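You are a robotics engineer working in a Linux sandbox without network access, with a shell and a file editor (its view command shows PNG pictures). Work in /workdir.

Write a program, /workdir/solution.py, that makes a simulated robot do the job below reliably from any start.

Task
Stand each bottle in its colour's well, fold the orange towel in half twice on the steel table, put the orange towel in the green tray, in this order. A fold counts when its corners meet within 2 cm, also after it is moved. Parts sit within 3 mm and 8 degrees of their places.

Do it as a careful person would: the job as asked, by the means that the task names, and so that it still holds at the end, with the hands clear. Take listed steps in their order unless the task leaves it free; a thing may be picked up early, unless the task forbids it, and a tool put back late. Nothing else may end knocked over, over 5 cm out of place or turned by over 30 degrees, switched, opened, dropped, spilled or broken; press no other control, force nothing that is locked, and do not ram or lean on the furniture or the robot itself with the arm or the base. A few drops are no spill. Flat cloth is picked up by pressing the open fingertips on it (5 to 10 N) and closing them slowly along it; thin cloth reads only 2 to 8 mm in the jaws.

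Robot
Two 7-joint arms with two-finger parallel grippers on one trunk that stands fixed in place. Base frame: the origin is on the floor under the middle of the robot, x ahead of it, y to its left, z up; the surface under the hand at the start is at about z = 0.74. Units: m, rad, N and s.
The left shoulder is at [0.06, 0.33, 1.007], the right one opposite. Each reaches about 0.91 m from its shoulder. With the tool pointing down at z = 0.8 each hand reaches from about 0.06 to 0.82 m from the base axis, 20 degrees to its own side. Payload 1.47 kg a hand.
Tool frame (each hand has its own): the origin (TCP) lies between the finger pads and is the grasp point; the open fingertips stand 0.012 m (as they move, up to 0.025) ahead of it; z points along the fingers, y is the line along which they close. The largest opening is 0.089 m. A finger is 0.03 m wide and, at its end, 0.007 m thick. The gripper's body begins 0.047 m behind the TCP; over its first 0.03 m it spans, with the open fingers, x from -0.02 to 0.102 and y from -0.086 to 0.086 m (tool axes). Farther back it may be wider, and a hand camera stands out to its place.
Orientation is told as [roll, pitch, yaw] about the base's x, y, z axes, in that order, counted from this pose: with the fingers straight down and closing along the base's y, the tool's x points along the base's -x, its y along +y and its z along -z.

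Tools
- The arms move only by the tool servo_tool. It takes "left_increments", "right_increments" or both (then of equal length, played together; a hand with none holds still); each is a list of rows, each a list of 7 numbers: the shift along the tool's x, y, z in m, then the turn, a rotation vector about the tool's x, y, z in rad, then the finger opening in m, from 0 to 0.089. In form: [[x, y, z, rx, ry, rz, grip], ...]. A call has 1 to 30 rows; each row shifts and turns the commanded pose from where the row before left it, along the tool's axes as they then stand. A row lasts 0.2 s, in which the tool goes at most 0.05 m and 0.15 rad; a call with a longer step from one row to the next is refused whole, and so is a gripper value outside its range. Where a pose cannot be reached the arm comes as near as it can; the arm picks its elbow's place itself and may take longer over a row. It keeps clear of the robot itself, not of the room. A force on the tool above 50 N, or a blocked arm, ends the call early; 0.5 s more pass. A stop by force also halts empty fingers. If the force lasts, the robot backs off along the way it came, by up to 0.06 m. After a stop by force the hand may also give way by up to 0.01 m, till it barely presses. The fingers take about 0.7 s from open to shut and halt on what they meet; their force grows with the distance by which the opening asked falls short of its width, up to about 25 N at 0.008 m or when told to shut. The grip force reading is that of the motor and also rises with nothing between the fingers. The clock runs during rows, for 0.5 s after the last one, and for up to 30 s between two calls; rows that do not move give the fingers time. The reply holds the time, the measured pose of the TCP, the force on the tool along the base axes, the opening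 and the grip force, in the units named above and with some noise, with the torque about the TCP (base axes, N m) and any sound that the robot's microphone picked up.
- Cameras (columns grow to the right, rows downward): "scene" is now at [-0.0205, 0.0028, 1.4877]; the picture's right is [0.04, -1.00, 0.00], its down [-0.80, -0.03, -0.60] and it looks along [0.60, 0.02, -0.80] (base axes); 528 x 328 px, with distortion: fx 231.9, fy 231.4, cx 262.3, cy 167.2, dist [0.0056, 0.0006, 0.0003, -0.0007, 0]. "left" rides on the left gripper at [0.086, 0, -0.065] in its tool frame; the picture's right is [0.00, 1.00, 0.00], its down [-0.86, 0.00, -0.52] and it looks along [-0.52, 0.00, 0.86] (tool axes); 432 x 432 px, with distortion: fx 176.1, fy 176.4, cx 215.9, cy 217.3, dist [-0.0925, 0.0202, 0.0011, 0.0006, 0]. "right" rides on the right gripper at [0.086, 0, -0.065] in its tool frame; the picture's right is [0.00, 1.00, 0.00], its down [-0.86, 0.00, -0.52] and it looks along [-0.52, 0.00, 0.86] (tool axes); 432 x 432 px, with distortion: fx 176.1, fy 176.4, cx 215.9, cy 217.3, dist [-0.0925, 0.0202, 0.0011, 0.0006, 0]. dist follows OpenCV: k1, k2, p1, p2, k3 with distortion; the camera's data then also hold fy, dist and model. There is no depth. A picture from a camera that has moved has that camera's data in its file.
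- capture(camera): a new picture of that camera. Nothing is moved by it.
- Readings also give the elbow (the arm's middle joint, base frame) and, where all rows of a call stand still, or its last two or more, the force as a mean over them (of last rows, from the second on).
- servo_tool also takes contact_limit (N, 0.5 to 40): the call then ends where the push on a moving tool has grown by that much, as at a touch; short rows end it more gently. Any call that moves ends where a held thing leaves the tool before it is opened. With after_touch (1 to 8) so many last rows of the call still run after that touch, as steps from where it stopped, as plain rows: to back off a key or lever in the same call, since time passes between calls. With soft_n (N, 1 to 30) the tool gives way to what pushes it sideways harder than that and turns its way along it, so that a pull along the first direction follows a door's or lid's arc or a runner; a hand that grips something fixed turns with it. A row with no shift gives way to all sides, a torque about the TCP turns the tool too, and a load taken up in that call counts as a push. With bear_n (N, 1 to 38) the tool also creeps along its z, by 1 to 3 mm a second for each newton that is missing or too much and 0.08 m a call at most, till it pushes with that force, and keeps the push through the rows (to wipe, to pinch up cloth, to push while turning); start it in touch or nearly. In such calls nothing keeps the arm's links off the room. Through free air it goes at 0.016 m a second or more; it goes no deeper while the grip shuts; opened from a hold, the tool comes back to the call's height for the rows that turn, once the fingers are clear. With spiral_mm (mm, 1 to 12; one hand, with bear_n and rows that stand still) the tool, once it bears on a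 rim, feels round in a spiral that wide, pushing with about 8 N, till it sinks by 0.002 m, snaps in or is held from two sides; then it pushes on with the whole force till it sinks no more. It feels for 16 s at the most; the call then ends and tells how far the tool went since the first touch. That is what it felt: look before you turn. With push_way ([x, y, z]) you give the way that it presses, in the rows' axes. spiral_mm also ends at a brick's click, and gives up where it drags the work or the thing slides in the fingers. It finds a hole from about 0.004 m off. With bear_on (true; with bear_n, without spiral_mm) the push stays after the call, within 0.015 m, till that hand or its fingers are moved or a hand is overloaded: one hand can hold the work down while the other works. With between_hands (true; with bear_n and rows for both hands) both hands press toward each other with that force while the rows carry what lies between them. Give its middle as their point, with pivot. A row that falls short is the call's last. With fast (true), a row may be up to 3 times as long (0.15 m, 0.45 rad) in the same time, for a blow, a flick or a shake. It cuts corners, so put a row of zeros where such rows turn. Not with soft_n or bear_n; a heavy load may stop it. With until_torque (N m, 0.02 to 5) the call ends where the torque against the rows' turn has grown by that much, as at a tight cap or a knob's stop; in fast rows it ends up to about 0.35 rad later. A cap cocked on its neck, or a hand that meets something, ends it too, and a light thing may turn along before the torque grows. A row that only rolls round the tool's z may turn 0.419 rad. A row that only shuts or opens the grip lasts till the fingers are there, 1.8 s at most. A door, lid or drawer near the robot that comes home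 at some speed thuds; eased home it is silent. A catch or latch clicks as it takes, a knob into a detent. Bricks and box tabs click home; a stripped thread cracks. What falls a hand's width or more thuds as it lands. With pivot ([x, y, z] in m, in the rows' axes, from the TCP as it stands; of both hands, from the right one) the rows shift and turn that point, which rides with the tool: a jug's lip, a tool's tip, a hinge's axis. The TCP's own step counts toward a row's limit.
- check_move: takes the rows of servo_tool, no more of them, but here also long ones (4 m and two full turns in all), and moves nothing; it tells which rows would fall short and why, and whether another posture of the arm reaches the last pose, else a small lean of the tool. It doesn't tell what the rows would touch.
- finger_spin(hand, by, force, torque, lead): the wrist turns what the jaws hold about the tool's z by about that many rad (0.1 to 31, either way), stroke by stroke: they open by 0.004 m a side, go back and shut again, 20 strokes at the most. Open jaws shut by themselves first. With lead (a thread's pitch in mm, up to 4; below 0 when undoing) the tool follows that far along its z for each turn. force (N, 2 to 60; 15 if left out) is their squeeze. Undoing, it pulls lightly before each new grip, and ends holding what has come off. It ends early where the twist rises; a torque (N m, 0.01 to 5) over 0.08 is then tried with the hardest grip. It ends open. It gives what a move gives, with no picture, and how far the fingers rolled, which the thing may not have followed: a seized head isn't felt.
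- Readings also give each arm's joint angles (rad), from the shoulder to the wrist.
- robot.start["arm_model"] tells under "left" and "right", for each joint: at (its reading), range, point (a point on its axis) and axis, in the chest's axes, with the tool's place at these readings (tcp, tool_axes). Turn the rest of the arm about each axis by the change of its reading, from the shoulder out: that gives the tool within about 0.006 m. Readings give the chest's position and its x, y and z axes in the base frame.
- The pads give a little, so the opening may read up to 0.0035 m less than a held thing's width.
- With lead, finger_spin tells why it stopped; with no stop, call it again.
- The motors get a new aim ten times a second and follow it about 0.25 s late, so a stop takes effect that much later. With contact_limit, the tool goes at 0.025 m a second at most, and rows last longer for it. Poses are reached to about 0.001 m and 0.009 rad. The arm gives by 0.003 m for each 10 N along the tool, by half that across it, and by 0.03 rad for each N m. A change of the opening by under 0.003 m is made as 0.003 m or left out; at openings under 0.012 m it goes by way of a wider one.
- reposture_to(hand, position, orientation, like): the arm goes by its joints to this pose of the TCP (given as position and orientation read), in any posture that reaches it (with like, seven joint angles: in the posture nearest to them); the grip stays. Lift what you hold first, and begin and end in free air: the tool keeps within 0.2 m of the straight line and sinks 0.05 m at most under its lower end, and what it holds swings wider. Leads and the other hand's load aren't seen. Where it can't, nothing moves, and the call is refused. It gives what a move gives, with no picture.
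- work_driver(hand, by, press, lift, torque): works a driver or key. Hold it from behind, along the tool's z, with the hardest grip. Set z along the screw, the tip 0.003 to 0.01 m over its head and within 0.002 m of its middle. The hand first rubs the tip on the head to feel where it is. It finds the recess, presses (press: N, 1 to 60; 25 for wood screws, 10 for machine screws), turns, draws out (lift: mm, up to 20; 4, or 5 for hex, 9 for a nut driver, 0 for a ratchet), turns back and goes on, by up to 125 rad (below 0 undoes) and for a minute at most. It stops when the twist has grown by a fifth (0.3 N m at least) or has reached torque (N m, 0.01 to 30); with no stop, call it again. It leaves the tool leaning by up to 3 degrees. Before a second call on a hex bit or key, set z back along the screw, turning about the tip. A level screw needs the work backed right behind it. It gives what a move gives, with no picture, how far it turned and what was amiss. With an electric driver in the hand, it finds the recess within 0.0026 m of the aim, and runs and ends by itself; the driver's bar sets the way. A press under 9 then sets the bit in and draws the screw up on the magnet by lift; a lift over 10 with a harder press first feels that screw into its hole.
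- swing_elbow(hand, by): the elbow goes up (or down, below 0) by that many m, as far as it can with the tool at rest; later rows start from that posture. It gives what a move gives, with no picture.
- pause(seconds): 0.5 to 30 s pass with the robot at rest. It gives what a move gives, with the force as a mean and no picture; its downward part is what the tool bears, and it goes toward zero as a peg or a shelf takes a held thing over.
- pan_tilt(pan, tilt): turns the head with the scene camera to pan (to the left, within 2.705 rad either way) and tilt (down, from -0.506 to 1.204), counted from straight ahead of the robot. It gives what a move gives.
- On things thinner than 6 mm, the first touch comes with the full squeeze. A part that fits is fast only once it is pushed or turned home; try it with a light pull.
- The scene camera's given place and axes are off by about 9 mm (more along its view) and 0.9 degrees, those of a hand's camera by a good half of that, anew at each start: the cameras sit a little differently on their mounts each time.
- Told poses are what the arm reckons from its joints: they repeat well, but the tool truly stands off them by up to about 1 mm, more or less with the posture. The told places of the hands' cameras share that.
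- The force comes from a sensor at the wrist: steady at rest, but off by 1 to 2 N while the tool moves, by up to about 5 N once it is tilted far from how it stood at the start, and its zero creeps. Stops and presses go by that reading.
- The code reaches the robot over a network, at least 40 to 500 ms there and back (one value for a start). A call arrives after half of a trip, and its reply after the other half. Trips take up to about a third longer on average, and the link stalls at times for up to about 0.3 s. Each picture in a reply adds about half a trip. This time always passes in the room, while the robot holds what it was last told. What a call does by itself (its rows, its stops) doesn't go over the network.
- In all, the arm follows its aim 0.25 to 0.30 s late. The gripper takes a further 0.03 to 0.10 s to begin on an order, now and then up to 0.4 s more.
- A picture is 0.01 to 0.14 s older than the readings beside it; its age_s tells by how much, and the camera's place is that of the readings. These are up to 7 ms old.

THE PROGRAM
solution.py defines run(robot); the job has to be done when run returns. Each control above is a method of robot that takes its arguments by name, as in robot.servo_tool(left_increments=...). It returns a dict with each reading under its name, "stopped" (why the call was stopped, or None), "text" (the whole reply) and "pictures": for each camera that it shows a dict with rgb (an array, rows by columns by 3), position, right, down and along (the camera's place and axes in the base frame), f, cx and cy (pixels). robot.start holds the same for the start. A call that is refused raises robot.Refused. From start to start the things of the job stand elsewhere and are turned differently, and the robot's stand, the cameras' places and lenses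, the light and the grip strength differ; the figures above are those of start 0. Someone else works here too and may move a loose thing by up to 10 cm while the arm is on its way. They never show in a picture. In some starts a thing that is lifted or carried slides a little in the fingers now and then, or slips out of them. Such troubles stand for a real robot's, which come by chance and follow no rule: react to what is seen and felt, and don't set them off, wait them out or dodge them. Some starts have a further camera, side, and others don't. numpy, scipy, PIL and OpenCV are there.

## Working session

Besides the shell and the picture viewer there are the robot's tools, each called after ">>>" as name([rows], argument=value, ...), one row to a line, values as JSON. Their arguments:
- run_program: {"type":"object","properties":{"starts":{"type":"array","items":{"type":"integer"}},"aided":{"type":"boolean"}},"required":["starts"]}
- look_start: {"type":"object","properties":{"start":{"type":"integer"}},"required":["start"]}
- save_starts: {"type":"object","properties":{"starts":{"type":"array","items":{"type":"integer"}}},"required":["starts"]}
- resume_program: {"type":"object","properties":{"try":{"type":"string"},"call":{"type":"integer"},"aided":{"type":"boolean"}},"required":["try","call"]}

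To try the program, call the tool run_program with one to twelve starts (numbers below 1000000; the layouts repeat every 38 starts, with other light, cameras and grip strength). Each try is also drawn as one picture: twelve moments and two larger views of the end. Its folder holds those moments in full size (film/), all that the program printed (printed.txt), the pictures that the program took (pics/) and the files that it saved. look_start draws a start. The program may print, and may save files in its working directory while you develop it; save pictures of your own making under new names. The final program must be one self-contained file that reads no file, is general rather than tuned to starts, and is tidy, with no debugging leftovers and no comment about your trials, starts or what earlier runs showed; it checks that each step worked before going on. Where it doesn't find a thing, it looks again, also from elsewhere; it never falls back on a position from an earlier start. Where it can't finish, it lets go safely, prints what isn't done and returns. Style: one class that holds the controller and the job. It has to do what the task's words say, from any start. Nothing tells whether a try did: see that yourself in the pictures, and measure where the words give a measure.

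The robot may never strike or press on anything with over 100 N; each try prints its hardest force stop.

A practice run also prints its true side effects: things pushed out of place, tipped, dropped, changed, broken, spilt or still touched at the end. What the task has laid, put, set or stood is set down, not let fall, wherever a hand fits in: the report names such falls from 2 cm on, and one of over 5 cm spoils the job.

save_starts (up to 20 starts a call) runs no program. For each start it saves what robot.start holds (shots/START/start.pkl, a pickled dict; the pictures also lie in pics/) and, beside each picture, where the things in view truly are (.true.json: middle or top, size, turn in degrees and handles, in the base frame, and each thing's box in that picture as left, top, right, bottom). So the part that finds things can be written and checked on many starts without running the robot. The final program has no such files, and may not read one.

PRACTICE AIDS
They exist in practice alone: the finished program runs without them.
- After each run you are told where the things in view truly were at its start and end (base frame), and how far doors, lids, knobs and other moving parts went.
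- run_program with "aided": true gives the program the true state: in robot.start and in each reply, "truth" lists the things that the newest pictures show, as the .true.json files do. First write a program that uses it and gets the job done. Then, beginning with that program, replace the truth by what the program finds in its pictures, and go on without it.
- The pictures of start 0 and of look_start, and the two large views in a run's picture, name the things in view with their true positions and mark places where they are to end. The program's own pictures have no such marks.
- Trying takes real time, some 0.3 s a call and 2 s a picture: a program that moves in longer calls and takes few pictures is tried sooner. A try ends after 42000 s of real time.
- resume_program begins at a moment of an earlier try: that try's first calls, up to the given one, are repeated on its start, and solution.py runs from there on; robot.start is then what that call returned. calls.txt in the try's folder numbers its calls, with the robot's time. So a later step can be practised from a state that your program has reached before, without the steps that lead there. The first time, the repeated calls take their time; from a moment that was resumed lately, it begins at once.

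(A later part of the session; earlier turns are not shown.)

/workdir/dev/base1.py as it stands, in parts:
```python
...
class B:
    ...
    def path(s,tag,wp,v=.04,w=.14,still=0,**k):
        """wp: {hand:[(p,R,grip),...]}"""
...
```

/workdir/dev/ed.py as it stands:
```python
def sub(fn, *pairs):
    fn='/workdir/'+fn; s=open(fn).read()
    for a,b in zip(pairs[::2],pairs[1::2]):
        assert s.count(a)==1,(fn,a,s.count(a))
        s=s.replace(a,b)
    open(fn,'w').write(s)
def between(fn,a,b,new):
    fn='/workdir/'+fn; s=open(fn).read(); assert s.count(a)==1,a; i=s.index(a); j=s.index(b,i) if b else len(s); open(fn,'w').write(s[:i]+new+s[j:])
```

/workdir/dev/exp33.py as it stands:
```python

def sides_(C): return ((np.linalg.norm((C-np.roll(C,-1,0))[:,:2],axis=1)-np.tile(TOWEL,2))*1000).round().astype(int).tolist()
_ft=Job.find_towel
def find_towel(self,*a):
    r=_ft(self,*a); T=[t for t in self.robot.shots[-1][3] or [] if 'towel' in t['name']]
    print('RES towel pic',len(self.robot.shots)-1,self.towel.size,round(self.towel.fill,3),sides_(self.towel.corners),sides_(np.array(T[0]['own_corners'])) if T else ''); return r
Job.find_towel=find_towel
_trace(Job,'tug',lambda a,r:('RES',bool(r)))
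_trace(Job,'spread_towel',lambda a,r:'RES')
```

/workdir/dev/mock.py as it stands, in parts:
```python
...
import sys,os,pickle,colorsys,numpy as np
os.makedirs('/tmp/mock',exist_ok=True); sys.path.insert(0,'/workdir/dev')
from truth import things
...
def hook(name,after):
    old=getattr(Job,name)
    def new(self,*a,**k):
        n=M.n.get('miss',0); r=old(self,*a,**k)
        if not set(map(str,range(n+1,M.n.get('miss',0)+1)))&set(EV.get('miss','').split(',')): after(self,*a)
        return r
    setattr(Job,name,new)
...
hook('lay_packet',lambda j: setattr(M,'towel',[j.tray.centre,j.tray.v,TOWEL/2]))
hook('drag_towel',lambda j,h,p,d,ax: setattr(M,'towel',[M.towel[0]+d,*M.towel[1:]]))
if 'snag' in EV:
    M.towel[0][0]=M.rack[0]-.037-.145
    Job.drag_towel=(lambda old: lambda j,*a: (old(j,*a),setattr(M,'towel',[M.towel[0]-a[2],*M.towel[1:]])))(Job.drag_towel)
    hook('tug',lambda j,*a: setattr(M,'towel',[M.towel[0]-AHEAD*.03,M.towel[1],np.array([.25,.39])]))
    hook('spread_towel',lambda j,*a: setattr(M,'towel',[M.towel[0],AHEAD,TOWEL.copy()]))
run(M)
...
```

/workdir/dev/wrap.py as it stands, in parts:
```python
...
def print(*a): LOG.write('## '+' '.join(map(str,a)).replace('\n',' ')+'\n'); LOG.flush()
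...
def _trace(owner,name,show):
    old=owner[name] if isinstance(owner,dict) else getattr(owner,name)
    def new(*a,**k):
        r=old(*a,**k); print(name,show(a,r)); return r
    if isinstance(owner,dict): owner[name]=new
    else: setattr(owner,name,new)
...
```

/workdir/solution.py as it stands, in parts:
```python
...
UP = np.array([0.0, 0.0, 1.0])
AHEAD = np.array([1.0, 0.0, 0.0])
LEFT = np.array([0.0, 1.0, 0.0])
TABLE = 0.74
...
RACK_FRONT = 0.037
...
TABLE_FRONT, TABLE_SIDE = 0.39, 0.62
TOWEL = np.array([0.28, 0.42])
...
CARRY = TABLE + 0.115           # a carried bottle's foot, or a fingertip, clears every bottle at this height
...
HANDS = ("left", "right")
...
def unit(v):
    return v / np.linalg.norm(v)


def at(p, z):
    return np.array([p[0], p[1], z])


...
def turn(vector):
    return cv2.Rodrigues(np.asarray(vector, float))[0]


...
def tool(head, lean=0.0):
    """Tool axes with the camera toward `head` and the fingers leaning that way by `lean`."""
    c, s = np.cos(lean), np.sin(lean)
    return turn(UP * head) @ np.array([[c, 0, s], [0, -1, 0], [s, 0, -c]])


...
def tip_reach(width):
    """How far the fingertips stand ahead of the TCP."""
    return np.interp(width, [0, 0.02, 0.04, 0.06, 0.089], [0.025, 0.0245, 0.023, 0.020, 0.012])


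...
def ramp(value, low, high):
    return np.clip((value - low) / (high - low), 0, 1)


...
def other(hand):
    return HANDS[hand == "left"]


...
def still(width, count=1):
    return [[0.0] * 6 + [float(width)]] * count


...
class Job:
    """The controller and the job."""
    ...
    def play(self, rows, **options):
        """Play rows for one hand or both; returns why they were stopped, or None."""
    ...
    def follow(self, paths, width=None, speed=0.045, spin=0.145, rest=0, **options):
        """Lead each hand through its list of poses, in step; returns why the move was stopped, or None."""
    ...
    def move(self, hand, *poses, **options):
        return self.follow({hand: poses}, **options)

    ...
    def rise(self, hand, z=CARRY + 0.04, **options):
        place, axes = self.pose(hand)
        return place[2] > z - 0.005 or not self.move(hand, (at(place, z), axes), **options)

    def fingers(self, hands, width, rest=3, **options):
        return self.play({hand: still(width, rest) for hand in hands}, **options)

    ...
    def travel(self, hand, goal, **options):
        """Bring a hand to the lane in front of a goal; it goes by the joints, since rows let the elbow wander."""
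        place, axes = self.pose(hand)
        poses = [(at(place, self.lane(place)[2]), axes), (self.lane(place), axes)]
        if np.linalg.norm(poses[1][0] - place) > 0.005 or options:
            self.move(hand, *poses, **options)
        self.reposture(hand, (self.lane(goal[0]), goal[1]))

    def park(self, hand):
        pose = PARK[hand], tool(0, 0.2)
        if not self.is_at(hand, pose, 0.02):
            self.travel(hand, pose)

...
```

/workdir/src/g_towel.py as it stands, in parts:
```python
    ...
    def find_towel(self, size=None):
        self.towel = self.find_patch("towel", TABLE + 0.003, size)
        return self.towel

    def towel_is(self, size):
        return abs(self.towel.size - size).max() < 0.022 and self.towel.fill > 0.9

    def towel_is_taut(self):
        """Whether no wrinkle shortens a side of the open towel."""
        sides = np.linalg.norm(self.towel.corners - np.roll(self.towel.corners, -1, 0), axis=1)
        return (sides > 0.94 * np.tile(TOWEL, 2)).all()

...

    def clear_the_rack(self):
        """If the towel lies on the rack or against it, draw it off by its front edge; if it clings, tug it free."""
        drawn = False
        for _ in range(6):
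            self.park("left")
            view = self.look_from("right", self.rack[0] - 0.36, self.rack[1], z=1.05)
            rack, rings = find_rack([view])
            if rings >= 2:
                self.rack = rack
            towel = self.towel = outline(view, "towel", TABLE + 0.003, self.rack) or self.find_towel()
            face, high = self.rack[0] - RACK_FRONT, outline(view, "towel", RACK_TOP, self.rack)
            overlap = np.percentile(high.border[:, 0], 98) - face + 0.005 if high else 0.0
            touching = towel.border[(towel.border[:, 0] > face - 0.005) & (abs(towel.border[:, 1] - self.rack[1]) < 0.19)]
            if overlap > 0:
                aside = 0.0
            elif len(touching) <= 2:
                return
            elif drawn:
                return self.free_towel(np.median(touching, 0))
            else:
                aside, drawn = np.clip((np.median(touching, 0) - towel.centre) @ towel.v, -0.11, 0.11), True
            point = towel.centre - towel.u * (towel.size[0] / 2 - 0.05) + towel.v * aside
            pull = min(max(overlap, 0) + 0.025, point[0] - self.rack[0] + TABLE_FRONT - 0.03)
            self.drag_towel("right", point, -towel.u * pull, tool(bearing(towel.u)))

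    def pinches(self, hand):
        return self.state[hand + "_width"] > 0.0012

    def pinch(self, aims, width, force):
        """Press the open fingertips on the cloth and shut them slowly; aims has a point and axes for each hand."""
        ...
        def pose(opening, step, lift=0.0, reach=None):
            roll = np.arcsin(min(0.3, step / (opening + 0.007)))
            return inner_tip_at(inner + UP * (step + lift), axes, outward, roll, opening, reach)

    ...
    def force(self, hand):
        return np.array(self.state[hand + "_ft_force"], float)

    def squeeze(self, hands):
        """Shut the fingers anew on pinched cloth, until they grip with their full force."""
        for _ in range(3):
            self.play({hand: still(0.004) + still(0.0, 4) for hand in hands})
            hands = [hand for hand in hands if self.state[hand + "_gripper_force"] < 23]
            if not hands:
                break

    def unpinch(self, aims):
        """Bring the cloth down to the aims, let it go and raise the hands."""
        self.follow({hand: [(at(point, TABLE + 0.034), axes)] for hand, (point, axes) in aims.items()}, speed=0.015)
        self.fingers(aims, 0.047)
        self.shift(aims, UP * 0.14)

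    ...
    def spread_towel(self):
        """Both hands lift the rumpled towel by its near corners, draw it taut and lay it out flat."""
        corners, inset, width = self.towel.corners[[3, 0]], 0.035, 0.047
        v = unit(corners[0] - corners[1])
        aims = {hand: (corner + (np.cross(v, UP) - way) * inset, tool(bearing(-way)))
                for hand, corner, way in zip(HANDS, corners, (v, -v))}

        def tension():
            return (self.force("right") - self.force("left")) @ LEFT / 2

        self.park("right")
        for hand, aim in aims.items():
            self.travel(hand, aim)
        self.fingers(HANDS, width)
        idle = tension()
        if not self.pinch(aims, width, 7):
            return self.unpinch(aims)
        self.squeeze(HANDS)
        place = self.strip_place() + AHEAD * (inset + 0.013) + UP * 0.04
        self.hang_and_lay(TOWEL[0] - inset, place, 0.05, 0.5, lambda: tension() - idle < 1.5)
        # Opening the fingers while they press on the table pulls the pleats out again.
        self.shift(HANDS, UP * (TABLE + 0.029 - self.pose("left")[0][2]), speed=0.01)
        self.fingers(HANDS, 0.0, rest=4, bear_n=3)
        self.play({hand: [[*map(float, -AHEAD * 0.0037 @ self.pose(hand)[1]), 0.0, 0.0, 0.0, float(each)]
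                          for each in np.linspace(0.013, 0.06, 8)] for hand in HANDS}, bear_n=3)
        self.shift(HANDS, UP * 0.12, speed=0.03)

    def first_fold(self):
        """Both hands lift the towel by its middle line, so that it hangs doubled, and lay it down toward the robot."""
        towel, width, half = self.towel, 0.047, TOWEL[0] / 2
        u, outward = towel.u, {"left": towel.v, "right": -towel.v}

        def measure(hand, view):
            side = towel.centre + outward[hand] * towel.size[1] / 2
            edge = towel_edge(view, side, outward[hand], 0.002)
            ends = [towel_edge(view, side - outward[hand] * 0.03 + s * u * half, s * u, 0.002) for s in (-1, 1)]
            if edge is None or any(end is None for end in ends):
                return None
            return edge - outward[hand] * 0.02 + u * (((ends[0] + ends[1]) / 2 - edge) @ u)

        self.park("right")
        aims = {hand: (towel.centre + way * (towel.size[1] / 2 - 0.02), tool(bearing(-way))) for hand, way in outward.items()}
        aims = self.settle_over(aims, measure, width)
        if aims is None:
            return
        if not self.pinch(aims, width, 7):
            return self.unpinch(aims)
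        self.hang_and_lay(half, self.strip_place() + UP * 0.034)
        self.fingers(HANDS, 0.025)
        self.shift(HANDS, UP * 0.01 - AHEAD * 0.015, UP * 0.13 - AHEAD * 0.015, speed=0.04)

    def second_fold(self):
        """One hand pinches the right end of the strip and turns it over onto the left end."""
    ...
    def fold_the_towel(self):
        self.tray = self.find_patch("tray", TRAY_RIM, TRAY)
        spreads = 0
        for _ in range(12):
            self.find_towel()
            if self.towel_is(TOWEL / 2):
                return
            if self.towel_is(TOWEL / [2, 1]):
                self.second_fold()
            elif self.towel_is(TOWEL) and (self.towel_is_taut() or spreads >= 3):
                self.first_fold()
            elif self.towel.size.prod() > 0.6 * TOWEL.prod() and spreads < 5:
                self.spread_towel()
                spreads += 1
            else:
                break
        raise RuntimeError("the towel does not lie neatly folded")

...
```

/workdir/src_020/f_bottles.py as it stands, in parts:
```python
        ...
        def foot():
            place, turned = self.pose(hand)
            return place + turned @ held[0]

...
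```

```bash
cd /workdir; cp -r src src_033; cat > /tmp/e34.py <<'E'
import sys; sys.path.insert(0,'/workdir/dev')
from ed import *
G='src/g_towel.py'
between(G,'    def towel_is_taut(self):','    def clear_the_rack(self):','''    def shortfalls(self):
        """By how much wrinkles shorten the open towel's right, far, left and near side; zero for a side that is taut."""
        corners, lengths = self.towel.corners, np.tile(TOWEL, 2)
        short = lengths - np.linalg.norm(corners - np.roll(corners, -1, 0), axis=1)
        return short * (short > 0.04 * lengths)

    def drag_towel(self, hand, point, shift, axes, width=0.06):
        """Press the fingertips on the towel at `point` and slide it over the table."""
        place = at(point, TABLE + tip_reach(width))
        self.park(other(hand))
        self.travel(hand, (place, axes))
        self.move(hand, (place + UP * 0.03, axes), width=width)
        self.move(hand, (place - UP * 0.015, axes), speed=0.003, contact_limit=2.5)
        self.move(hand, (self.pose(hand)[0] + shift, axes), speed=0.007, bear_n=4)
        self.rise(hand)

    def smooth_towel(self, uses):
        """Draw out the corner where the open towel is most wrinkled, and count that in `uses` so that others get a turn."""
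        corners, short = self.towel.corners, self.shortfalls()
        nearest, farthest = self.rack[0] - TABLE_FRONT + 0.01, self.rack[0] - 0.075
        drags = []
        for i, corner in enumerate(corners):
            ways = np.array([unit(corner - corners[j]) for j in (i - 1, i - 3)])
            point = corner - 0.025 * ways.sum(0)
            point[0] = np.clip(point[0], nearest + 0.01, farthest - 0.025)
            shift = np.minimum(1.4 * short[[i - 1, i]], short[[i - 1, i]] + 0.012) @ ways
            shift[0] = np.clip(shift[0], min(nearest - corner[0], 0), max(farthest - corner[0], 0))
            drags.append((np.linalg.norm(shift) / (1 + uses[i]), i, point, shift))
        _, i, point, shift = max(drags, key=lambda drag: drag[0])
        uses[i] += 1
        hand, head = ("right", np.pi / 2) if i < 2 else ("left", -np.pi / 2)
        self.drag_towel(hand, point, shift, tool(head), width=0.013)

''')
between(G,'    def unpinch(self, aims):','    def first_fold(self):','''    def unpinch(self, hands):
        """Press the pinched cloth on the table, open the fingers along it to take the pleat out, and raise the hands."""
        self.follow({hand: [(at(self.pose(hand)[0], TABLE + 0.029), self.pose(hand)[1])] for hand in hands}, speed=0.01)
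        self.fingers(hands, 0.0, rest=5, bear_n=5)
        widths = np.linspace(0.013, 0.053, 9)
        rows = [[0.0, 0.0, float(sink), 0.0, 0.0, 0.0, float(width)]
                for sink, width in zip(-np.diff(tip_reach(np.r_[0, widths])), widths)]
        self.play({hand: rows + still(widths[-1], 2) for hand in hands}, bear_n=5)
        self.shift(hands, UP * 0.14)

    def tug(self, hand, point, axes):
        """Pinch the towel at `point` and draw it toward the robot, step by step; returns whether it gave."""
        self.move(hand, (at(point, CARRY + 0.01), axes), width=0.047, rest=3)
        idle, pull, hardest = self.force(hand)[:2], 0.0, 0.0
        self.pinch({hand: (point, axes)}, 0.047, 8)
        self.squeeze([hand])
        way, options = (-AHEAD, dict(bear_n=self.press, bear_on=True)) if self.press else (unit(0.6 * UP - AHEAD), {})
        for _ in range(30):
            stopped = self.shift([hand], way * 0.004 * ramp(pull, 45, 28), rest=2, **options)
            pull = np.linalg.norm(self.force(hand)[:2] - idle)
            hardest = max(hardest, pull)
            if stopped or pull < min(9, hardest - 9) or point[0] - self.pose(hand)[0][0] > 0.07:
                break
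        gave = pull < 9 and self.pinches(hand)
        self.unpinch([hand])
        return gave

    def free_towel(self, caught):
        """Tug at the towel close before the place where it is caught at the rack's foot."""
        towel = self.towel
        aside = np.clip(1.2 * (caught - towel.centre) @ towel.v, -0.17, 0.17)
        point = towel.centre + towel.v * aside
        point = point + towel.u * (self.rack[0] - RACK_FRONT - 0.05 - point[0])
        hand, axes = "left" if point[1] > 0 else "right", tool(0)
        self.park(other(hand))
        self.travel(hand, (point, axes))
        for _ in range(5):
            if self.tug(hand, point, axes):
                break
        self.find_towel()

    def hang_and_lay(self, length, place):
        """Both hands lift the towel until this length of it hangs, and lay it toward the robot, ending at `place`."""
        hang = TABLE + 0.007 + length
        run = hang - place[2] + 0.02
        span = np.linalg.norm(self.pose("left")[0] - self.pose("right")[0])

        def lead(*stations, **options):
            self.follow({hand: [(at(place + AHEAD * ahead + LEFT * side * span / 2, z), tool(-side * np.pi / 2))
                                for ahead, z in stations] for hand, side in zip(HANDS, (1, -1))}, **options)

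        self.shift(HANDS, UP * (hang + 0.02 - self.pose("left")[0][2]), speed=0.025)
        lead((run + 0.015, hang + 0.02), speed=0.025, rest=2)
        lead((run + 0.015, hang + 0.003), (run - 0.04, hang - 0.02), (0, place[2]), speed=0.02)

''')
sub(G,'return self.unpinch(aims)','return self.unpinch(HANDS)')
between(G,'        spreads = 0\n','        raise RuntimeError("the towel does not lie neatly folded")','''        uses = np.zeros(4)
        for _ in range(18):
            self.find_towel()
            if self.towel_is(TOWEL / 2):
                return
            if self.towel_is(TOWEL / [2, 1]):
                self.second_fold()
            elif self.towel.size.prod() > 0.6 * TOWEL.prod() and self.shortfalls().any() and uses.sum() < 10:
                self.smooth_towel(uses)
            elif self.towel_is(TOWEL):
                self.first_fold()
            else:
                break
''')
sub('dev/mock.py',"hook('drag_towel',lambda j,h,p,d,ax:","hook('drag_towel',lambda j,h,p,d,*ax:","(lambda old: lambda j,*a: (old(j,*a),","(lambda old: lambda j,*a,**k: (old(j,*a,**k),","hook('spread_towel'","hook('smooth_towel'")
sub('dev/exp33.py',"_trace(Job,'spread_towel',lambda a,r:'RES')","""_dt=Job.drag_towel
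def drag_towel(self,hand,point,shift,*a,**k):
    _dt(self,hand,point,shift,*a,**k); print('RES drag',hand,((point-self.rack[:3])[:2]*1000).round().astype(int),(shift[:2]*1000).round().astype(int))
Job.drag_towel=drag_towel
Job.press=float(np.random.default_rng().choice([0,12,12])); print('RES press',Job.press)""")
E
python3 /tmp/e34.py; cat src/[a-g]_*.py dev/wrap.py dev/exp33.py > solution.py; cd dev; (python3 mock.py 12 snag=1) 2>&1 | tail -5; grep -E "RES|EXC|Stopped|REFUSED" /tmp/mock/log.txt | cut -c1-600; grep -E "unpinch|<smooth" /tmp/mock/log.txt | cut -c1-120 | head -20; grep -n "size\b" ../src/g_towel.py | head -5; grep -n "find_towel(" ../src/*.py
```

```text
seated [1, 1, 1, 1, 1, 1, 1] t=446
## RES press 12.0
## RES drag right [-266  105] [-25   2]
## tug ('RES', True)
## RES towel pic 4 [0.2515 0.3916] 0.987 [-31, -31, -33, -31] [-280, -420, -280, -420]
## RES towel pic 37 [0.2514 0.3914] 0.987 [-33, -33, -31, -33] [-280, -420, -280, -420]
## RES drag left [-295  187] [-40  48]
## RES towel pic 38 [0.2817 0.4211] 0.988 [-2, -2, 0, -4] [-280, -420, -280, -420]
## RES towel pic 41 [0.1418 0.4207] 0.981 [-140, 0, -142, -4] [-280, -420, -280, -420]
## RES towel pic 45 [0.1417 0.2114] 0.975 [-144, -210, -142, -212] [-280, -420, -280, -420]
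45 48 unpinch<tug l  p[0.6327, 0.0105, 0.769] F[0, 0, 0] M[0, 0, 0] w0.0070 g0 q[0, 0, 0, 0, 0, 0, 0]  
46 49 unpinch<tug l {'bear_n': 5} p[0.6327, 0.0105, 0.769] F[0, 0, 0] M[0, 0, 0] w0.0070 g0 q[0, 0, 0, 0, 0, 0, 0]  
47 52 unpinch<tug l {'bear_n': 5} p[0.6327, 0.0105, 0.765] F[0, 0, 0] M[0, 0, 0] w0.0530 g0 q[0, 0, 0, 0, 0, 0, 0]  
48 52 shift<unpinch l  p[0.6327, 0.0105, 0.905] F[0, 0, 0] M[0, 0, 0] w0.0530 g0 q[0, 0, 0, 0, 0, 0, 0]  
3:    def find_towel(self, size=None):
4:        self.towel = self.find_patch("towel", TABLE + 0.003, size)
7:    def towel_is(self, size):
8:        return abs(self.towel.size - size).max() < 0.022 and self.towel.fill > 0.9
64:            point = towel.centre - towel.u * (towel.size[0] / 2 - 0.05) + towel.v * aside
../src/g_towel.py:3:    def find_towel(self, size=None):
../src/g_towel.py:52:            towel = self.towel = outline(view, "towel", TABLE + 0.003, self.rack) or self.find_towel()
../src/g_towel.py:221:        self.find_towel()
../src/g_towel.py:291:            self.find_towel()
../src/g_towel.py:402:            self.find_towel()
```

```bash
cd /workdir; python3 - <<'E'
import sys; sys.path.insert(0,'/workdir/dev')
from ed import *
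G='src/g_towel.py'
sub(G,'''        nearest, farthest = self.rack[0] - TABLE_FRONT + 0.01, self.rack[0] - 0.075
''','''        low = np.array([self.rack[0] - TABLE_FRONT + 0.01, self.tray.border[:, 1].max() + 0.015, TABLE])
        high = np.array([self.rack[0] - 0.075, self.rack[1] + TABLE_SIDE, TABLE])
''','''            point = corner - 0.025 * ways.sum(0)
            point[0] = np.clip(point[0], nearest + 0.01, farthest - 0.025)
''','''            point = np.clip(corner - 0.025 * ways.sum(0), low + 0.01, high - 0.025)
''','''            shift[0] = np.clip(shift[0], min(nearest - corner[0], 0), max(farthest - corner[0], 0))
''','''            shift = np.clip(shift, np.minimum(low - corner, 0), np.maximum(high - corner, 0))
''')
E
cat src/[a-g]_*.py dev/wrap.py dev/exp33.py > solution.py; cd dev; (python3 mock.py 27 snag=1) 2>&1 | tail -5; grep -E "RES|EXC|Stopped|REFUSED" /tmp/mock/log.txt | cut -c1-600; grep -E "smooth" /tmp/mock/log.txt | cut -c1-120 | head
```

```text
seated [1, 1, 1, 1, 1, 1, 1] t=434
## RES press 12.0
## RES drag right [-265   81] [-25   2]
## tug ('RES', True)
## RES towel pic 4 [0.2514 0.3912] 0.987 [-31, -31, -29, -33] [-280, -420, -280, -420]
## RES towel pic 35 [0.2511 0.3911] 0.987 [-33, -31, -31, -31] [-280, -420, -280, -420]
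## RES drag left [-297  171] [-40  46]
## RES towel pic 36 [0.2817 0.4209] 0.988 [-2, 0, -2, -4] [-280, -420, -280, -420]
## RES towel pic 39 [0.1418 0.4209] 0.981 [-142, 0, -140, -4] [-280, -420, -280, -420]
## RES towel pic 43 [0.1418 0.2106] 0.976 [-142, -214, -140, -214] [-280, -420, -280, -420]
```

>>> run_program(starts=[544,582,620,556,594,632,670,708,559,597,635,673], aided=true)

```text
start 544: the program ran to its end; ended at 806 s after 455 calls; force stops 1, the hardest at 50 N; side effects: fc pink on the floor; picture: runs/034_start544/film.png
truly, at the start (base frame, m): red care bottle middle [0.685, 0.427, 0.784], turned 37.0 degrees; yellow care bottle middle [0.518, 0.284, 0.779], turned -59.0 degrees; blue care bottle middle [0.569, 0.184, 0.774], turned -49.0 degrees; green care bottle middle [0.491, 0.136, 0.787], turned -87.0 degrees; white care bottle middle [0.703, 0.153, 0.777], turned -38.0 degrees; purple care bottle middle [0.725, 0.323, 0.782], turned 52.0 degrees; pink care bottle middle [0.617, 0.423, 0.772], turned -78.0 degrees; orange towel middle [0.602, -0.084, 0.741], its own corners [[0.438, -0.285, 0.741], [0.717, -0.31, 0.741], [0.759, 0.108, 0.741], [0.483, 0.125, 0.741]], 100% lying open; steel table top [0.79, -0.1, 0.74], turned -90.0 degrees; tray top [0.701, -0.515, 0.744], turned -105.0 degrees
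truly, at the end (base frame, m): red care bottle middle [0.788, 0.064, 0.789], turned -38.0 degrees; yellow care bottle middle [0.789, 0.01, 0.784], turned -60.0 degrees; blue care bottle middle [0.79, -0.045, 0.779], turned -98.0 degrees; green care bottle middle [0.789, -0.1, 0.792], turned -58.0 degrees; white care bottle middle [0.789, -0.155, 0.782], turned -72.0 degrees; purple care bottle middle [0.789, -0.21, 0.787], turned 97.0 degrees; pink care bottle middle [0.544, 0.717, 0.015], turned -166.0 degrees; orange towel middle [0.574, -0.072, 0.743], its own corners [[0.44, -0.288, 0.741], [0.72, -0.27, 0.741], [0.629, 0.132, 0.741], [0.468, 0.129, 0.741]], 88% lying open; steel table top [0.79, -0.1, 0.74], turned -90.0 degrees; tray top [0.701, -0.515, 0.744], turned -105.0 degrees

start 582: the program ran to its end; ended at 689 s after 331 calls; force stops 1, the hardest at 50 N; side effects: none; picture: runs/034_start582/film.png
truly, at the start (base frame, m): red care bottle middle [0.685, 0.427, 0.784], turned 37.0 degrees; yellow care bottle middle [0.518, 0.284, 0.779], turned -59.0 degrees; blue care bottle middle [0.569, 0.184, 0.774], turned -49.0 degrees; green care bottle middle [0.491, 0.136, 0.787], turned -87.0 degrees; white care bottle middle [0.703, 0.153, 0.777], turned -38.0 degrees; purple care bottle middle [0.725, 0.323, 0.782], turned 52.0 degrees; pink care bottle middle [0.617, 0.423, 0.772], turned -78.0 degrees; orange towel middle [0.602, -0.084, 0.741], its own corners [[0.438, -0.285, 0.741], [0.717, -0.31, 0.741], [0.759, 0.108, 0.741], [0.483, 0.125, 0.741]], 100% lying open; steel table top [0.79, -0.1, 0.74], turned -90.0 degrees; tray top [0.701, -0.515, 0.744], turned -105.0 degrees
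truly, at the end (base frame, m): red care bottle middle [0.788, 0.064, 0.789], turned -35.0 degrees; yellow care bottle middle [0.789, 0.011, 0.784], turned -60.0 degrees; blue care bottle middle [0.79, -0.045, 0.779], turned -94.0 degrees; green care bottle middle [0.789, -0.1, 0.792], turned -57.0 degrees; white care bottle middle [0.789, -0.156, 0.782], turned -51.0 degrees; purple care bottle middle [0.789, -0.211, 0.787], turned -8.0 degrees; pink care bottle middle [0.788, -0.266, 0.777], turned 128.0 degrees; orange towel middle [0.697, -0.508, 0.751], its own corners [[0.61, -0.422, 0.749], [0.613, -0.422, 0.746], [0.614, -0.424, 0.745], [0.616, -0.447, 0.745]], 26% lying open; steel table top [0.79, -0.1, 0.74], turned -90.0 degrees; tray top [0.701, -0.515, 0.744], turned -105.0 degrees

start 620: the program ran to its end; ended at 1132 s after 600 calls; force stops 1, the hardest at 50 N; side effects: none; picture: runs/034_start620/film.png
truly, at the start (base frame, m): red care bottle middle [0.685, 0.427, 0.784], turned 37.0 degrees; yellow care bottle middle [0.518, 0.284, 0.779], turned -59.0 degrees; blue care bottle middle [0.569, 0.184, 0.774], turned -49.0 degrees; green care bottle middle [0.491, 0.136, 0.787], turned -87.0 degrees; white care bottle middle [0.703, 0.153, 0.777], turned -38.0 degrees; purple care bottle middle [0.725, 0.323, 0.782], turned 52.0 degrees; pink care bottle middle [0.617, 0.423, 0.772], turned -78.0 degrees; orange towel middle [0.602, -0.084, 0.741], its own corners [[0.438, -0.285, 0.741], [0.717, -0.31, 0.741], [0.759, 0.108, 0.741], [0.483, 0.125, 0.741]], 100% lying open; steel table top [0.79, -0.1, 0.74], turned -90.0 degrees; tray top [0.701, -0.515, 0.744], turned -105.0 degrees
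truly, at the end (base frame, m): red care bottle middle [0.789, 0.066, 0.789], turned -39.0 degrees; yellow care bottle middle [0.79, 0.01, 0.784], turned -60.0 degrees; blue care bottle middle [0.789, -0.044, 0.779], turned -95.0 degrees; green care bottle middle [0.789, -0.101, 0.792], turned -59.0 degrees; white care bottle middle [0.79, -0.155, 0.782], turned -64.0 degrees; purple care bottle middle [0.789, -0.211, 0.787], turned 101.0 degrees; pink care bottle middle [0.79, -0.265, 0.777], turned -75.0 degrees; orange towel middle [0.694, -0.516, 0.749], its own corners [[0.615, -0.429, 0.753], [0.613, -0.427, 0.749], [0.613, -0.428, 0.747], [0.618, -0.43, 0.745]], 27% lying open; steel table top [0.79, -0.1, 0.74], turned -90.0 degrees; tray top [0.701, -0.515, 0.744], turned -105.0 degrees

start 556: the program ran to its end; ended at 701 s after 332 calls; force stops 0; side effects: none; picture: runs/034_start556/film.png
truly, at the start (base frame, m): red care bottle middle [0.743, 0.35, 0.784], turned 139.0 degrees; yellow care bottle middle [0.469, 0.305, 0.779], turned -21.0 degrees; blue care bottle middle [0.479, 0.417, 0.774], turned 2.0 degrees; green care bottle middle [0.562, 0.404, 0.787], turned -63.0 degrees; white care bottle middle [0.586, 0.26, 0.777], turned 17.0 degrees; purple care bottle middle [0.429, 0.36, 0.782], turned 44.0 degrees; pink care bottle middle [0.605, 0.487, 0.772], turned 114.0 degrees; orange towel middle [0.556, 0.016, 0.741], its own corners [[0.398, -0.191, 0.741], [0.677, -0.205, 0.741], [0.707, 0.213, 0.741], [0.429, 0.23, 0.741]], 100% lying open; steel table top [0.74, 0.0, 0.74], turned -90.0 degrees; tray top [0.612, -0.422, 0.744], turned -90.0 degrees
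truly, at the end (base frame, m): red care bottle middle [0.74, 0.165, 0.789], turned 34.0 degrees; yellow care bottle middle [0.74, 0.11, 0.784], turned -81.0 degrees; blue care bottle middle [0.74, 0.055, 0.779], turned 62.0 degrees; green care bottle middle [0.74, 0.0, 0.792], turned -153.0 degrees; white care bottle middle [0.74, -0.055, 0.782], turned -28.0 degrees; purple care bottle middle [0.74, -0.11, 0.787], turned -16.0 degrees; pink care bottle middle [0.739, -0.164, 0.777], turned 24.0 degrees; orange towel middle [0.608, -0.425, 0.749], its own corners [[0.508, -0.36, 0.749], [0.508, -0.36, 0.747], [0.507, -0.365, 0.747], [0.513, -0.361, 0.745]], 27% lying open; steel table top [0.74, 0.0, 0.74], turned -90.0 degrees; tray top [0.612, -0.422, 0.744], turned -90.0 degrees; green tray middle [0.612, -0.422, 0.755], turned -90.0 degrees

start 594: the program ran to its end; ended at 1028 s after 544 calls; force stops 0; side effects: none; picture: runs/034_start594/film.png
truly, at the start (base frame, m): red care bottle middle [0.743, 0.35, 0.784], turned 139.0 degrees; yellow care bottle middle [0.469, 0.305, 0.779], turned -21.0 degrees; blue care bottle middle [0.479, 0.417, 0.774], turned 2.0 degrees; green care bottle middle [0.562, 0.404, 0.787], turned -63.0 degrees; white care bottle middle [0.586, 0.26, 0.777], turned 17.0 degrees; purple care bottle middle [0.429, 0.36, 0.782], turned 44.0 degrees; pink care bottle middle [0.605, 0.487, 0.772], turned 114.0 degrees; orange towel middle [0.556, 0.016, 0.741], its own corners [[0.398, -0.191, 0.741], [0.677, -0.205, 0.741], [0.707, 0.213, 0.741], [0.429, 0.23, 0.741]], 100% lying open; steel table top [0.74, 0.0, 0.74], turned -90.0 degrees; tray top [0.612, -0.422, 0.744], turned -90.0 degrees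; green tray middle [0.612, -0.422, 0.755], turned -90.0 degrees; leaflet middle [0.946, -0.007, 0.873], turned -74.0 degrees
truly, at the end (base frame, m): red care bottle middle [0.739, 0.165, 0.789], turned 137.0 degrees; yellow care bottle middle [0.74, 0.11, 0.784], turned 139.0 degrees; blue care bottle middle [0.74, 0.054, 0.779], turned 73.0 degrees; green care bottle middle [0.739, 0.0, 0.792], turned -153.0 degrees; white care bottle middle [0.74, -0.055, 0.782], turned -28.0 degrees; purple care bottle middle [0.739, -0.109, 0.787], turned 44.0 degrees; pink care bottle middle [0.739, -0.165, 0.777], turned 24.0 degrees; orange towel middle [0.545, 0.04, 0.742], its own corners [[0.367, -0.145, 0.741], [0.637, -0.166, 0.741], [0.706, 0.211, 0.756], [0.501, 0.163, 0.743]], 89% lying open; steel table top [0.74, 0.0, 0.74], turned -90.0 degrees; tray top [0.612, -0.422, 0.744], turned -90.0 degrees; green tray middle [0.612, -0.422, 0.755], turned -90.0 degrees

start 632: the program ran to its end; ended at 805 s after 378 calls; force stops 0; side effects: none; picture: runs/034_start632/film.png
truly, at the start (base frame, m): red care bottle middle [0.743, 0.35, 0.784], turned 139.0 degrees; yellow care bottle middle [0.468, 0.305, 0.779], turned -21.0 degrees; blue care bottle middle [0.479, 0.417, 0.774], turned 2.0 degrees; green care bottle middle [0.562, 0.404, 0.787], turned -63.0 degrees; white care bottle middle [0.585, 0.261, 0.777], turned 17.0 degrees; purple care bottle middle [0.429, 0.36, 0.782], turned 44.0 degrees; pink care bottle middle [0.605, 0.487, 0.772], turned 114.0 degrees; orange towel middle [0.556, 0.016, 0.741], its own corners [[0.398, -0.191, 0.741], [0.677, -0.205, 0.741], [0.707, 0.213, 0.741], [0.429, 0.23, 0.741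]], 100% lying open; steel table top [0.74, 0.0, 0.74], turned -90.0 degrees; tray top [0.612, -0.422, 0.744], turned -90.0 degrees; green tray middle [0.612, -0.422, 0.755], turned -90.0 degrees
truly, at the end (base frame, m): red care bottle middle [0.74, 0.166, 0.789], turned 34.0 degrees; yellow care bottle middle [0.74, 0.11, 0.784], turned -81.0 degrees; blue care bottle middle [0.74, 0.056, 0.779], turned 78.0 degrees; green care bottle middle [0.74, 0.0, 0.792], turned -153.0 degrees; white care bottle middle [0.739, -0.055, 0.782], turned -28.0 degrees; purple care bottle middle [0.74, -0.11, 0.787], turned 44.0 degrees; pink care bottle middle [0.738, -0.165, 0.777], turned 24.0 degrees; orange towel middle [0.623, 0.273, 0.757], its own corners [[0.755, 0.304, 0.746], [0.63, 0.358, 0.744], [0.699, 0.188, 0.774], [0.653, 0.35, 0.741]], 27% lying open; steel table top [0.74, 0.0, 0.74], turned -90.0 degrees; tray top [0.612, -0.422, 0.744], turned -90.0 degrees; green tray middle [0.612, -0.422, 0.755], turned -90.0 degrees

start 670: the program ran to its end; ended at 849 s after 400 calls; force stops 0; side effects: none; picture: runs/034_start670/film.png
truly, at the start (base frame, m): red care bottle middle [0.743, 0.35, 0.784], turned 139.0 degrees; yellow care bottle middle [0.469, 0.305, 0.779], turned -21.0 degrees; blue care bottle middle [0.479, 0.417, 0.774], turned 2.0 degrees; green care bottle middle [0.562, 0.404, 0.787], turned -63.0 degrees; white care bottle middle [0.586, 0.26, 0.777], turned 17.0 degrees; purple care bottle middle [0.429, 0.36, 0.782], turned 44.0 degrees; pink care bottle middle [0.605, 0.487, 0.772], turned 114.0 degrees; orange towel middle [0.556, 0.016, 0.741], its own corners [[0.398, -0.191, 0.741], [0.677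, -0.205, 0.741], [0.707, 0.213, 0.741], [0.429, 0.23, 0.741]], 100% lying open; steel table top [0.74, 0.0, 0.74], turned -90.0 degrees; tray top [0.612, -0.422, 0.744], turned -90.0 degrees
truly, at the end (base frame, m): red care bottle middle [0.739, 0.164, 0.789], turned 35.0 degrees; yellow care bottle middle [0.739, 0.109, 0.784], turned -83.0 degrees; blue care bottle middle [0.74, 0.055, 0.779], turned -75.0 degrees; green care bottle middle [0.74, 0.0, 0.792], turned -153.0 degrees; white care bottle middle [0.739, -0.054, 0.782], turned -27.0 degrees; purple care bottle middle [0.739, -0.11, 0.787], turned -16.0 degrees; pink care bottle middle [0.74, -0.165, 0.777], turned 27.0 degrees; orange towel middle [0.596, -0.425, 0.75], its own corners [[0.498, -0.347, 0.748], [0.499, -0.352, 0.746], [0.509, -0.355, 0.745], [0.516, -0.357, 0.745]], 26% lying open; steel table top [0.74, 0.0, 0.74], turned -90.0 degrees; tray top [0.612, -0.422, 0.744], turned -90.0 degrees; green tray middle [0.612, -0.422, 0.755], turned -90.0 degrees

start 708: the program ran to its end; ended at 715 s after 365 calls; force stops 1, the hardest at 54 N; side effects: none; picture: runs/034_start708/film.png
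truly, at the start (base frame, m): red care bottle middle [0.743, 0.35, 0.784], turned 139.0 degrees; yellow care bottle middle [0.469, 0.305, 0.779], turned -21.0 degrees; blue care bottle middle [0.479, 0.417, 0.774], turned 2.0 degrees; green care bottle middle [0.562, 0.404, 0.787], turned -63.0 degrees; white care bottle middle [0.586, 0.26, 0.777], turned 17.0 degrees; purple care bottle middle [0.429, 0.36, 0.782], turned 44.0 degrees; pink care bottle middle [0.605, 0.487, 0.772], turned 114.0 degrees; orange towel middle [0.556, 0.016, 0.741], its own corners [[0.398, -0.191, 0.741], [0.677, -0.205, 0.741], [0.707, 0.213, 0.741], [0.429, 0.23, 0.741]], 100% lying open; steel table top [0.74, 0.0, 0.74], turned -90.0 degrees; tray top [0.612, -0.422, 0.744], turned -90.0 degrees
truly, at the end (base frame, m): red care bottle middle [0.739, 0.164, 0.789], turned 78.0 degrees; yellow care bottle middle [0.739, 0.109, 0.784], turned -82.0 degrees; blue care bottle middle [0.738, 0.054, 0.779], turned 80.0 degrees; green care bottle middle [0.74, -0.001, 0.792], turned -153.0 degrees; white care bottle middle [0.74, -0.056, 0.782], turned -27.0 degrees; purple care bottle middle [0.739, -0.111, 0.787], turned -16.0 degrees; pink care bottle middle [0.739, -0.166, 0.777], turned 24.0 degrees; orange towel middle [0.605, -0.425, 0.749], its own corners [[0.505, -0.366, 0.75], [0.506, -0.363, 0.749], [0.499, -0.363, 0.746], [0.506, -0.363, 0.745]], 28% lying open; steel table top [0.74, 0.0, 0.74], turned -90.0 degrees; tray top [0.612, -0.422, 0.744], turned -90.0 degrees; green tray middle [0.612, -0.422, 0.755], turned -90.0 degrees

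start 559: the program ran to its end; ended at 582 s after 294 calls; force stops 0; side effects: none; picture: runs/034_start559/film.png
truly, at the start (base frame, m): red care bottle middle [0.703, 0.218, 0.784], turned -55.0 degrees; yellow care bottle middle [0.451, 0.405, 0.779], turned 15.0 degrees; blue care bottle middle [0.438, 0.275, 0.774], turned 81.0 degrees; green care bottle middle [0.491, 0.297, 0.787], turned -90.0 degrees; white care bottle middle [0.513, 0.364, 0.777], turned 171.0 degrees; purple care bottle middle [0.583, 0.441, 0.782], turned 49.0 degrees; pink care bottle middle [0.452, 0.211, 0.772], turned 20.0 degrees; orange towel middle [0.556, -0.052, 0.741], its own corners [[0.398, -0.258, 0.741], [0.678, -0.273, 0.741], [0.702, 0.14, 0.75], [0.429, 0.163, 0.741]], 100% lying open; steel table top [0.74, -0.05, 0.74], turned -90.0 degrees; tray top [0.629, -0.445, 0.744], turned -113.0 degrees
truly, at the end (base frame, m): red care bottle middle [0.739, 0.116, 0.789], turned -118.0 degrees; yellow care bottle middle [0.739, 0.06, 0.784], turned -75.0 degrees; blue care bottle middle [0.739, 0.005, 0.779], turned 28.0 degrees; green care bottle middle [0.739, -0.05, 0.792], turned -150.0 degrees; white care bottle middle [0.74, -0.105, 0.782], turned -88.0 degrees; purple care bottle middle [0.739, -0.159, 0.787], turned 30.0 degrees; pink care bottle middle [0.738, -0.215, 0.777], turned -62.0 degrees; orange towel middle [0.58, -0.019, 0.751], its own corners [[0.438, -0.17, 0.741], [0.541, -0.184, 0.741], [0.702, 0.128, 0.759], [0.479, 0.123, 0.741]], 53% lying open; steel table top [0.74, -0.05, 0.74], turned -90.0 degrees; tray top [0.629, -0.445, 0.744], turned -113.0 degrees; green tray middle [0.629, -0.445, 0.755], turned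 -113.0 degrees

start 597: the program ran to its end; ended at 1202 s after 579 calls; force stops 1, the hardest at 62 N; side effects: none; picture: runs/034_start597/film.png
truly, at the start (base frame, m): red care bottle middle [0.703, 0.218, 0.784], turned -55.0 degrees; yellow care bottle middle [0.451, 0.405, 0.779], turned 15.0 degrees; blue care bottle middle [0.438, 0.275, 0.774], turned 81.0 degrees; green care bottle middle [0.491, 0.297, 0.787], turned -90.0 degrees; white care bottle middle [0.513, 0.364, 0.777], turned 171.0 degrees; purple care bottle middle [0.583, 0.441, 0.782], turned 49.0 degrees; pink care bottle middle [0.452, 0.211, 0.772], turned 20.0 degrees; orange towel middle [0.556, -0.052, 0.741], its own corners [[0.398, -0.258, 0.741], [0.678, -0.273, 0.741], [0.702, 0.14, 0.75], [0.429, 0.163, 0.741]], 100% lying open; steel table top [0.74, -0.05, 0.74], turned -90.0 degrees; tray top [0.629, -0.445, 0.744], turned -113.0 degrees
truly, at the end (base frame, m): red care bottle middle [0.739, 0.114, 0.789], turned -115.0 degrees; yellow care bottle middle [0.739, 0.06, 0.784], turned -75.0 degrees; blue care bottle middle [0.739, 0.005, 0.779], turned 23.0 degrees; green care bottle middle [0.739, -0.05, 0.792], turned -8.0 degrees; white care bottle middle [0.739, -0.105, 0.782], turned -128.0 degrees; purple care bottle middle [0.739, -0.16, 0.787], turned 33.0 degrees; pink care bottle middle [0.739, -0.214, 0.777], turned 6.0 degrees; orange towel middle [0.621, -0.441, 0.749], its own corners [[0.553, -0.344, 0.75], [0.553, -0.342, 0.749], [0.552, -0.343, 0.747], [0.556, -0.345, 0.745]], 27% lying open; steel table top [0.74, -0.05, 0.74], turned -90.0 degrees; tray top [0.629, -0.445, 0.744], turned -113.0 degrees; green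 tray middle [0.629, -0.445, 0.755], turned -113.0 degrees

start 635: the program ran to its end; ended at 904 s after 479 calls; force stops 0; side effects: none; picture: runs/034_start635/film.png
truly, at the start (base frame, m): red care bottle middle [0.702, 0.218, 0.784], turned -55.0 degrees; yellow care bottle middle [0.451, 0.406, 0.779], turned 15.0 degrees; blue care bottle middle [0.438, 0.275, 0.774], turned 81.0 degrees; green care bottle middle [0.491, 0.297, 0.787], turned -90.0 degrees; white care bottle middle [0.513, 0.365, 0.777], turned 171.0 degrees; purple care bottle middle [0.583, 0.441, 0.782], turned 49.0 degrees; pink care bottle middle [0.452, 0.211, 0.772], turned 20.0 degrees; orange towel middle [0.556, -0.051, 0.741], its own corners [[0.398, -0.258, 0.741], [0.678, -0.273, 0.741], [0.702, 0.14, 0.75], [0.429, 0.163, 0.741]], 100% lying open; steel table top [0.74, -0.05, 0.74], turned -90.0 degrees; tray top [0.63, -0.445, 0.744], turned -113.0 degrees; green tray middle [0.63, -0.445, 0.755], turned -113.0 degrees
truly, at the end (base frame, m): red care bottle middle [0.739, 0.116, 0.789], turned -115.0 degrees; yellow care bottle middle [0.739, 0.059, 0.784], turned -75.0 degrees; blue care bottle middle [0.739, 0.006, 0.779], turned 23.0 degrees; green care bottle middle [0.74, -0.05, 0.792], turned -150.0 degrees; white care bottle middle [0.74, -0.105, 0.782], turned -84.0 degrees; purple care bottle middle [0.739, -0.16, 0.787], turned 31.0 degrees; pink care bottle middle [0.739, -0.214, 0.777], turned -55.0 degrees; orange towel middle [0.569, -0.05, 0.742], its own corners [[0.424, -0.263, 0.741], [0.699, -0.241, 0.741], [0.701, 0.136, 0.755], [0.449, 0.155, 0.741]], 93% lying open; steel table top [0.74, -0.05, 0.74],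 turned -90.0 degrees; tray top [0.63, -0.445, 0.744], turned -113.0 degrees; green tray middle [0.63, -0.445, 0.755], turned -113.0 degrees

start 673: the program ran to its end; ended at 987 s after 522 calls; force stops 1, the hardest at 50 N; side effects: none; picture: runs/034_start673/film.png
truly, at the start (base frame, m): red care bottle middle [0.702, 0.218, 0.784], turned -55.0 degrees; yellow care bottle middle [0.451, 0.406, 0.779], turned 15.0 degrees; blue care bottle middle [0.438, 0.275, 0.774], turned 81.0 degrees; green care bottle middle [0.491, 0.297, 0.787], turned -90.0 degrees; white care bottle middle [0.513, 0.365, 0.777], turned 171.0 degrees; purple care bottle middle [0.583, 0.441, 0.782], turned 49.0 degrees; pink care bottle middle [0.452, 0.211, 0.772], turned 20.0 degrees; orange towel middle [0.556, -0.051, 0.741], its own corners [[0.398, -0.258, 0.741], [0.678, -0.273, 0.741], [0.702, 0.14, 0.75], [0.429, 0.163, 0.741]], 100% lying open; steel table top [0.74, -0.05, 0.74], turned -90.0 degrees; tray top [0.63, -0.445, 0.744], turned -113.0 degrees; green tray middle [0.63, -0.445, 0.755], turned -113.0 degrees
truly, at the end (base frame, m): red care bottle middle [0.739, 0.114, 0.789], turned -115.0 degrees; yellow care bottle middle [0.74, 0.06, 0.784], turned -76.0 degrees; blue care bottle middle [0.74, 0.004, 0.779], turned 21.0 degrees; green care bottle middle [0.74, -0.05, 0.792], turned -149.0 degrees; white care bottle middle [0.739, -0.106, 0.782], turned -85.0 degrees; purple care bottle middle [0.739, -0.16, 0.787], turned 34.0 degrees; pink care bottle middle [0.74, -0.215, 0.777], turned -55.0 degrees; orange towel middle [0.583, -0.02, 0.75], its own corners [[0.435, -0.182, 0.741], [0.551, -0.188, 0.741],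 [0.702, 0.136, 0.749], [0.486, 0.12, 0.741]], 53% lying open; steel table top [0.74, -0.05, 0.74], turned -90.0 degrees; tray top [0.63, -0.445, 0.744], turned -113.0 degrees; green tray middle [0.63, -0.445, 0.755], turned -113.0 degrees
```

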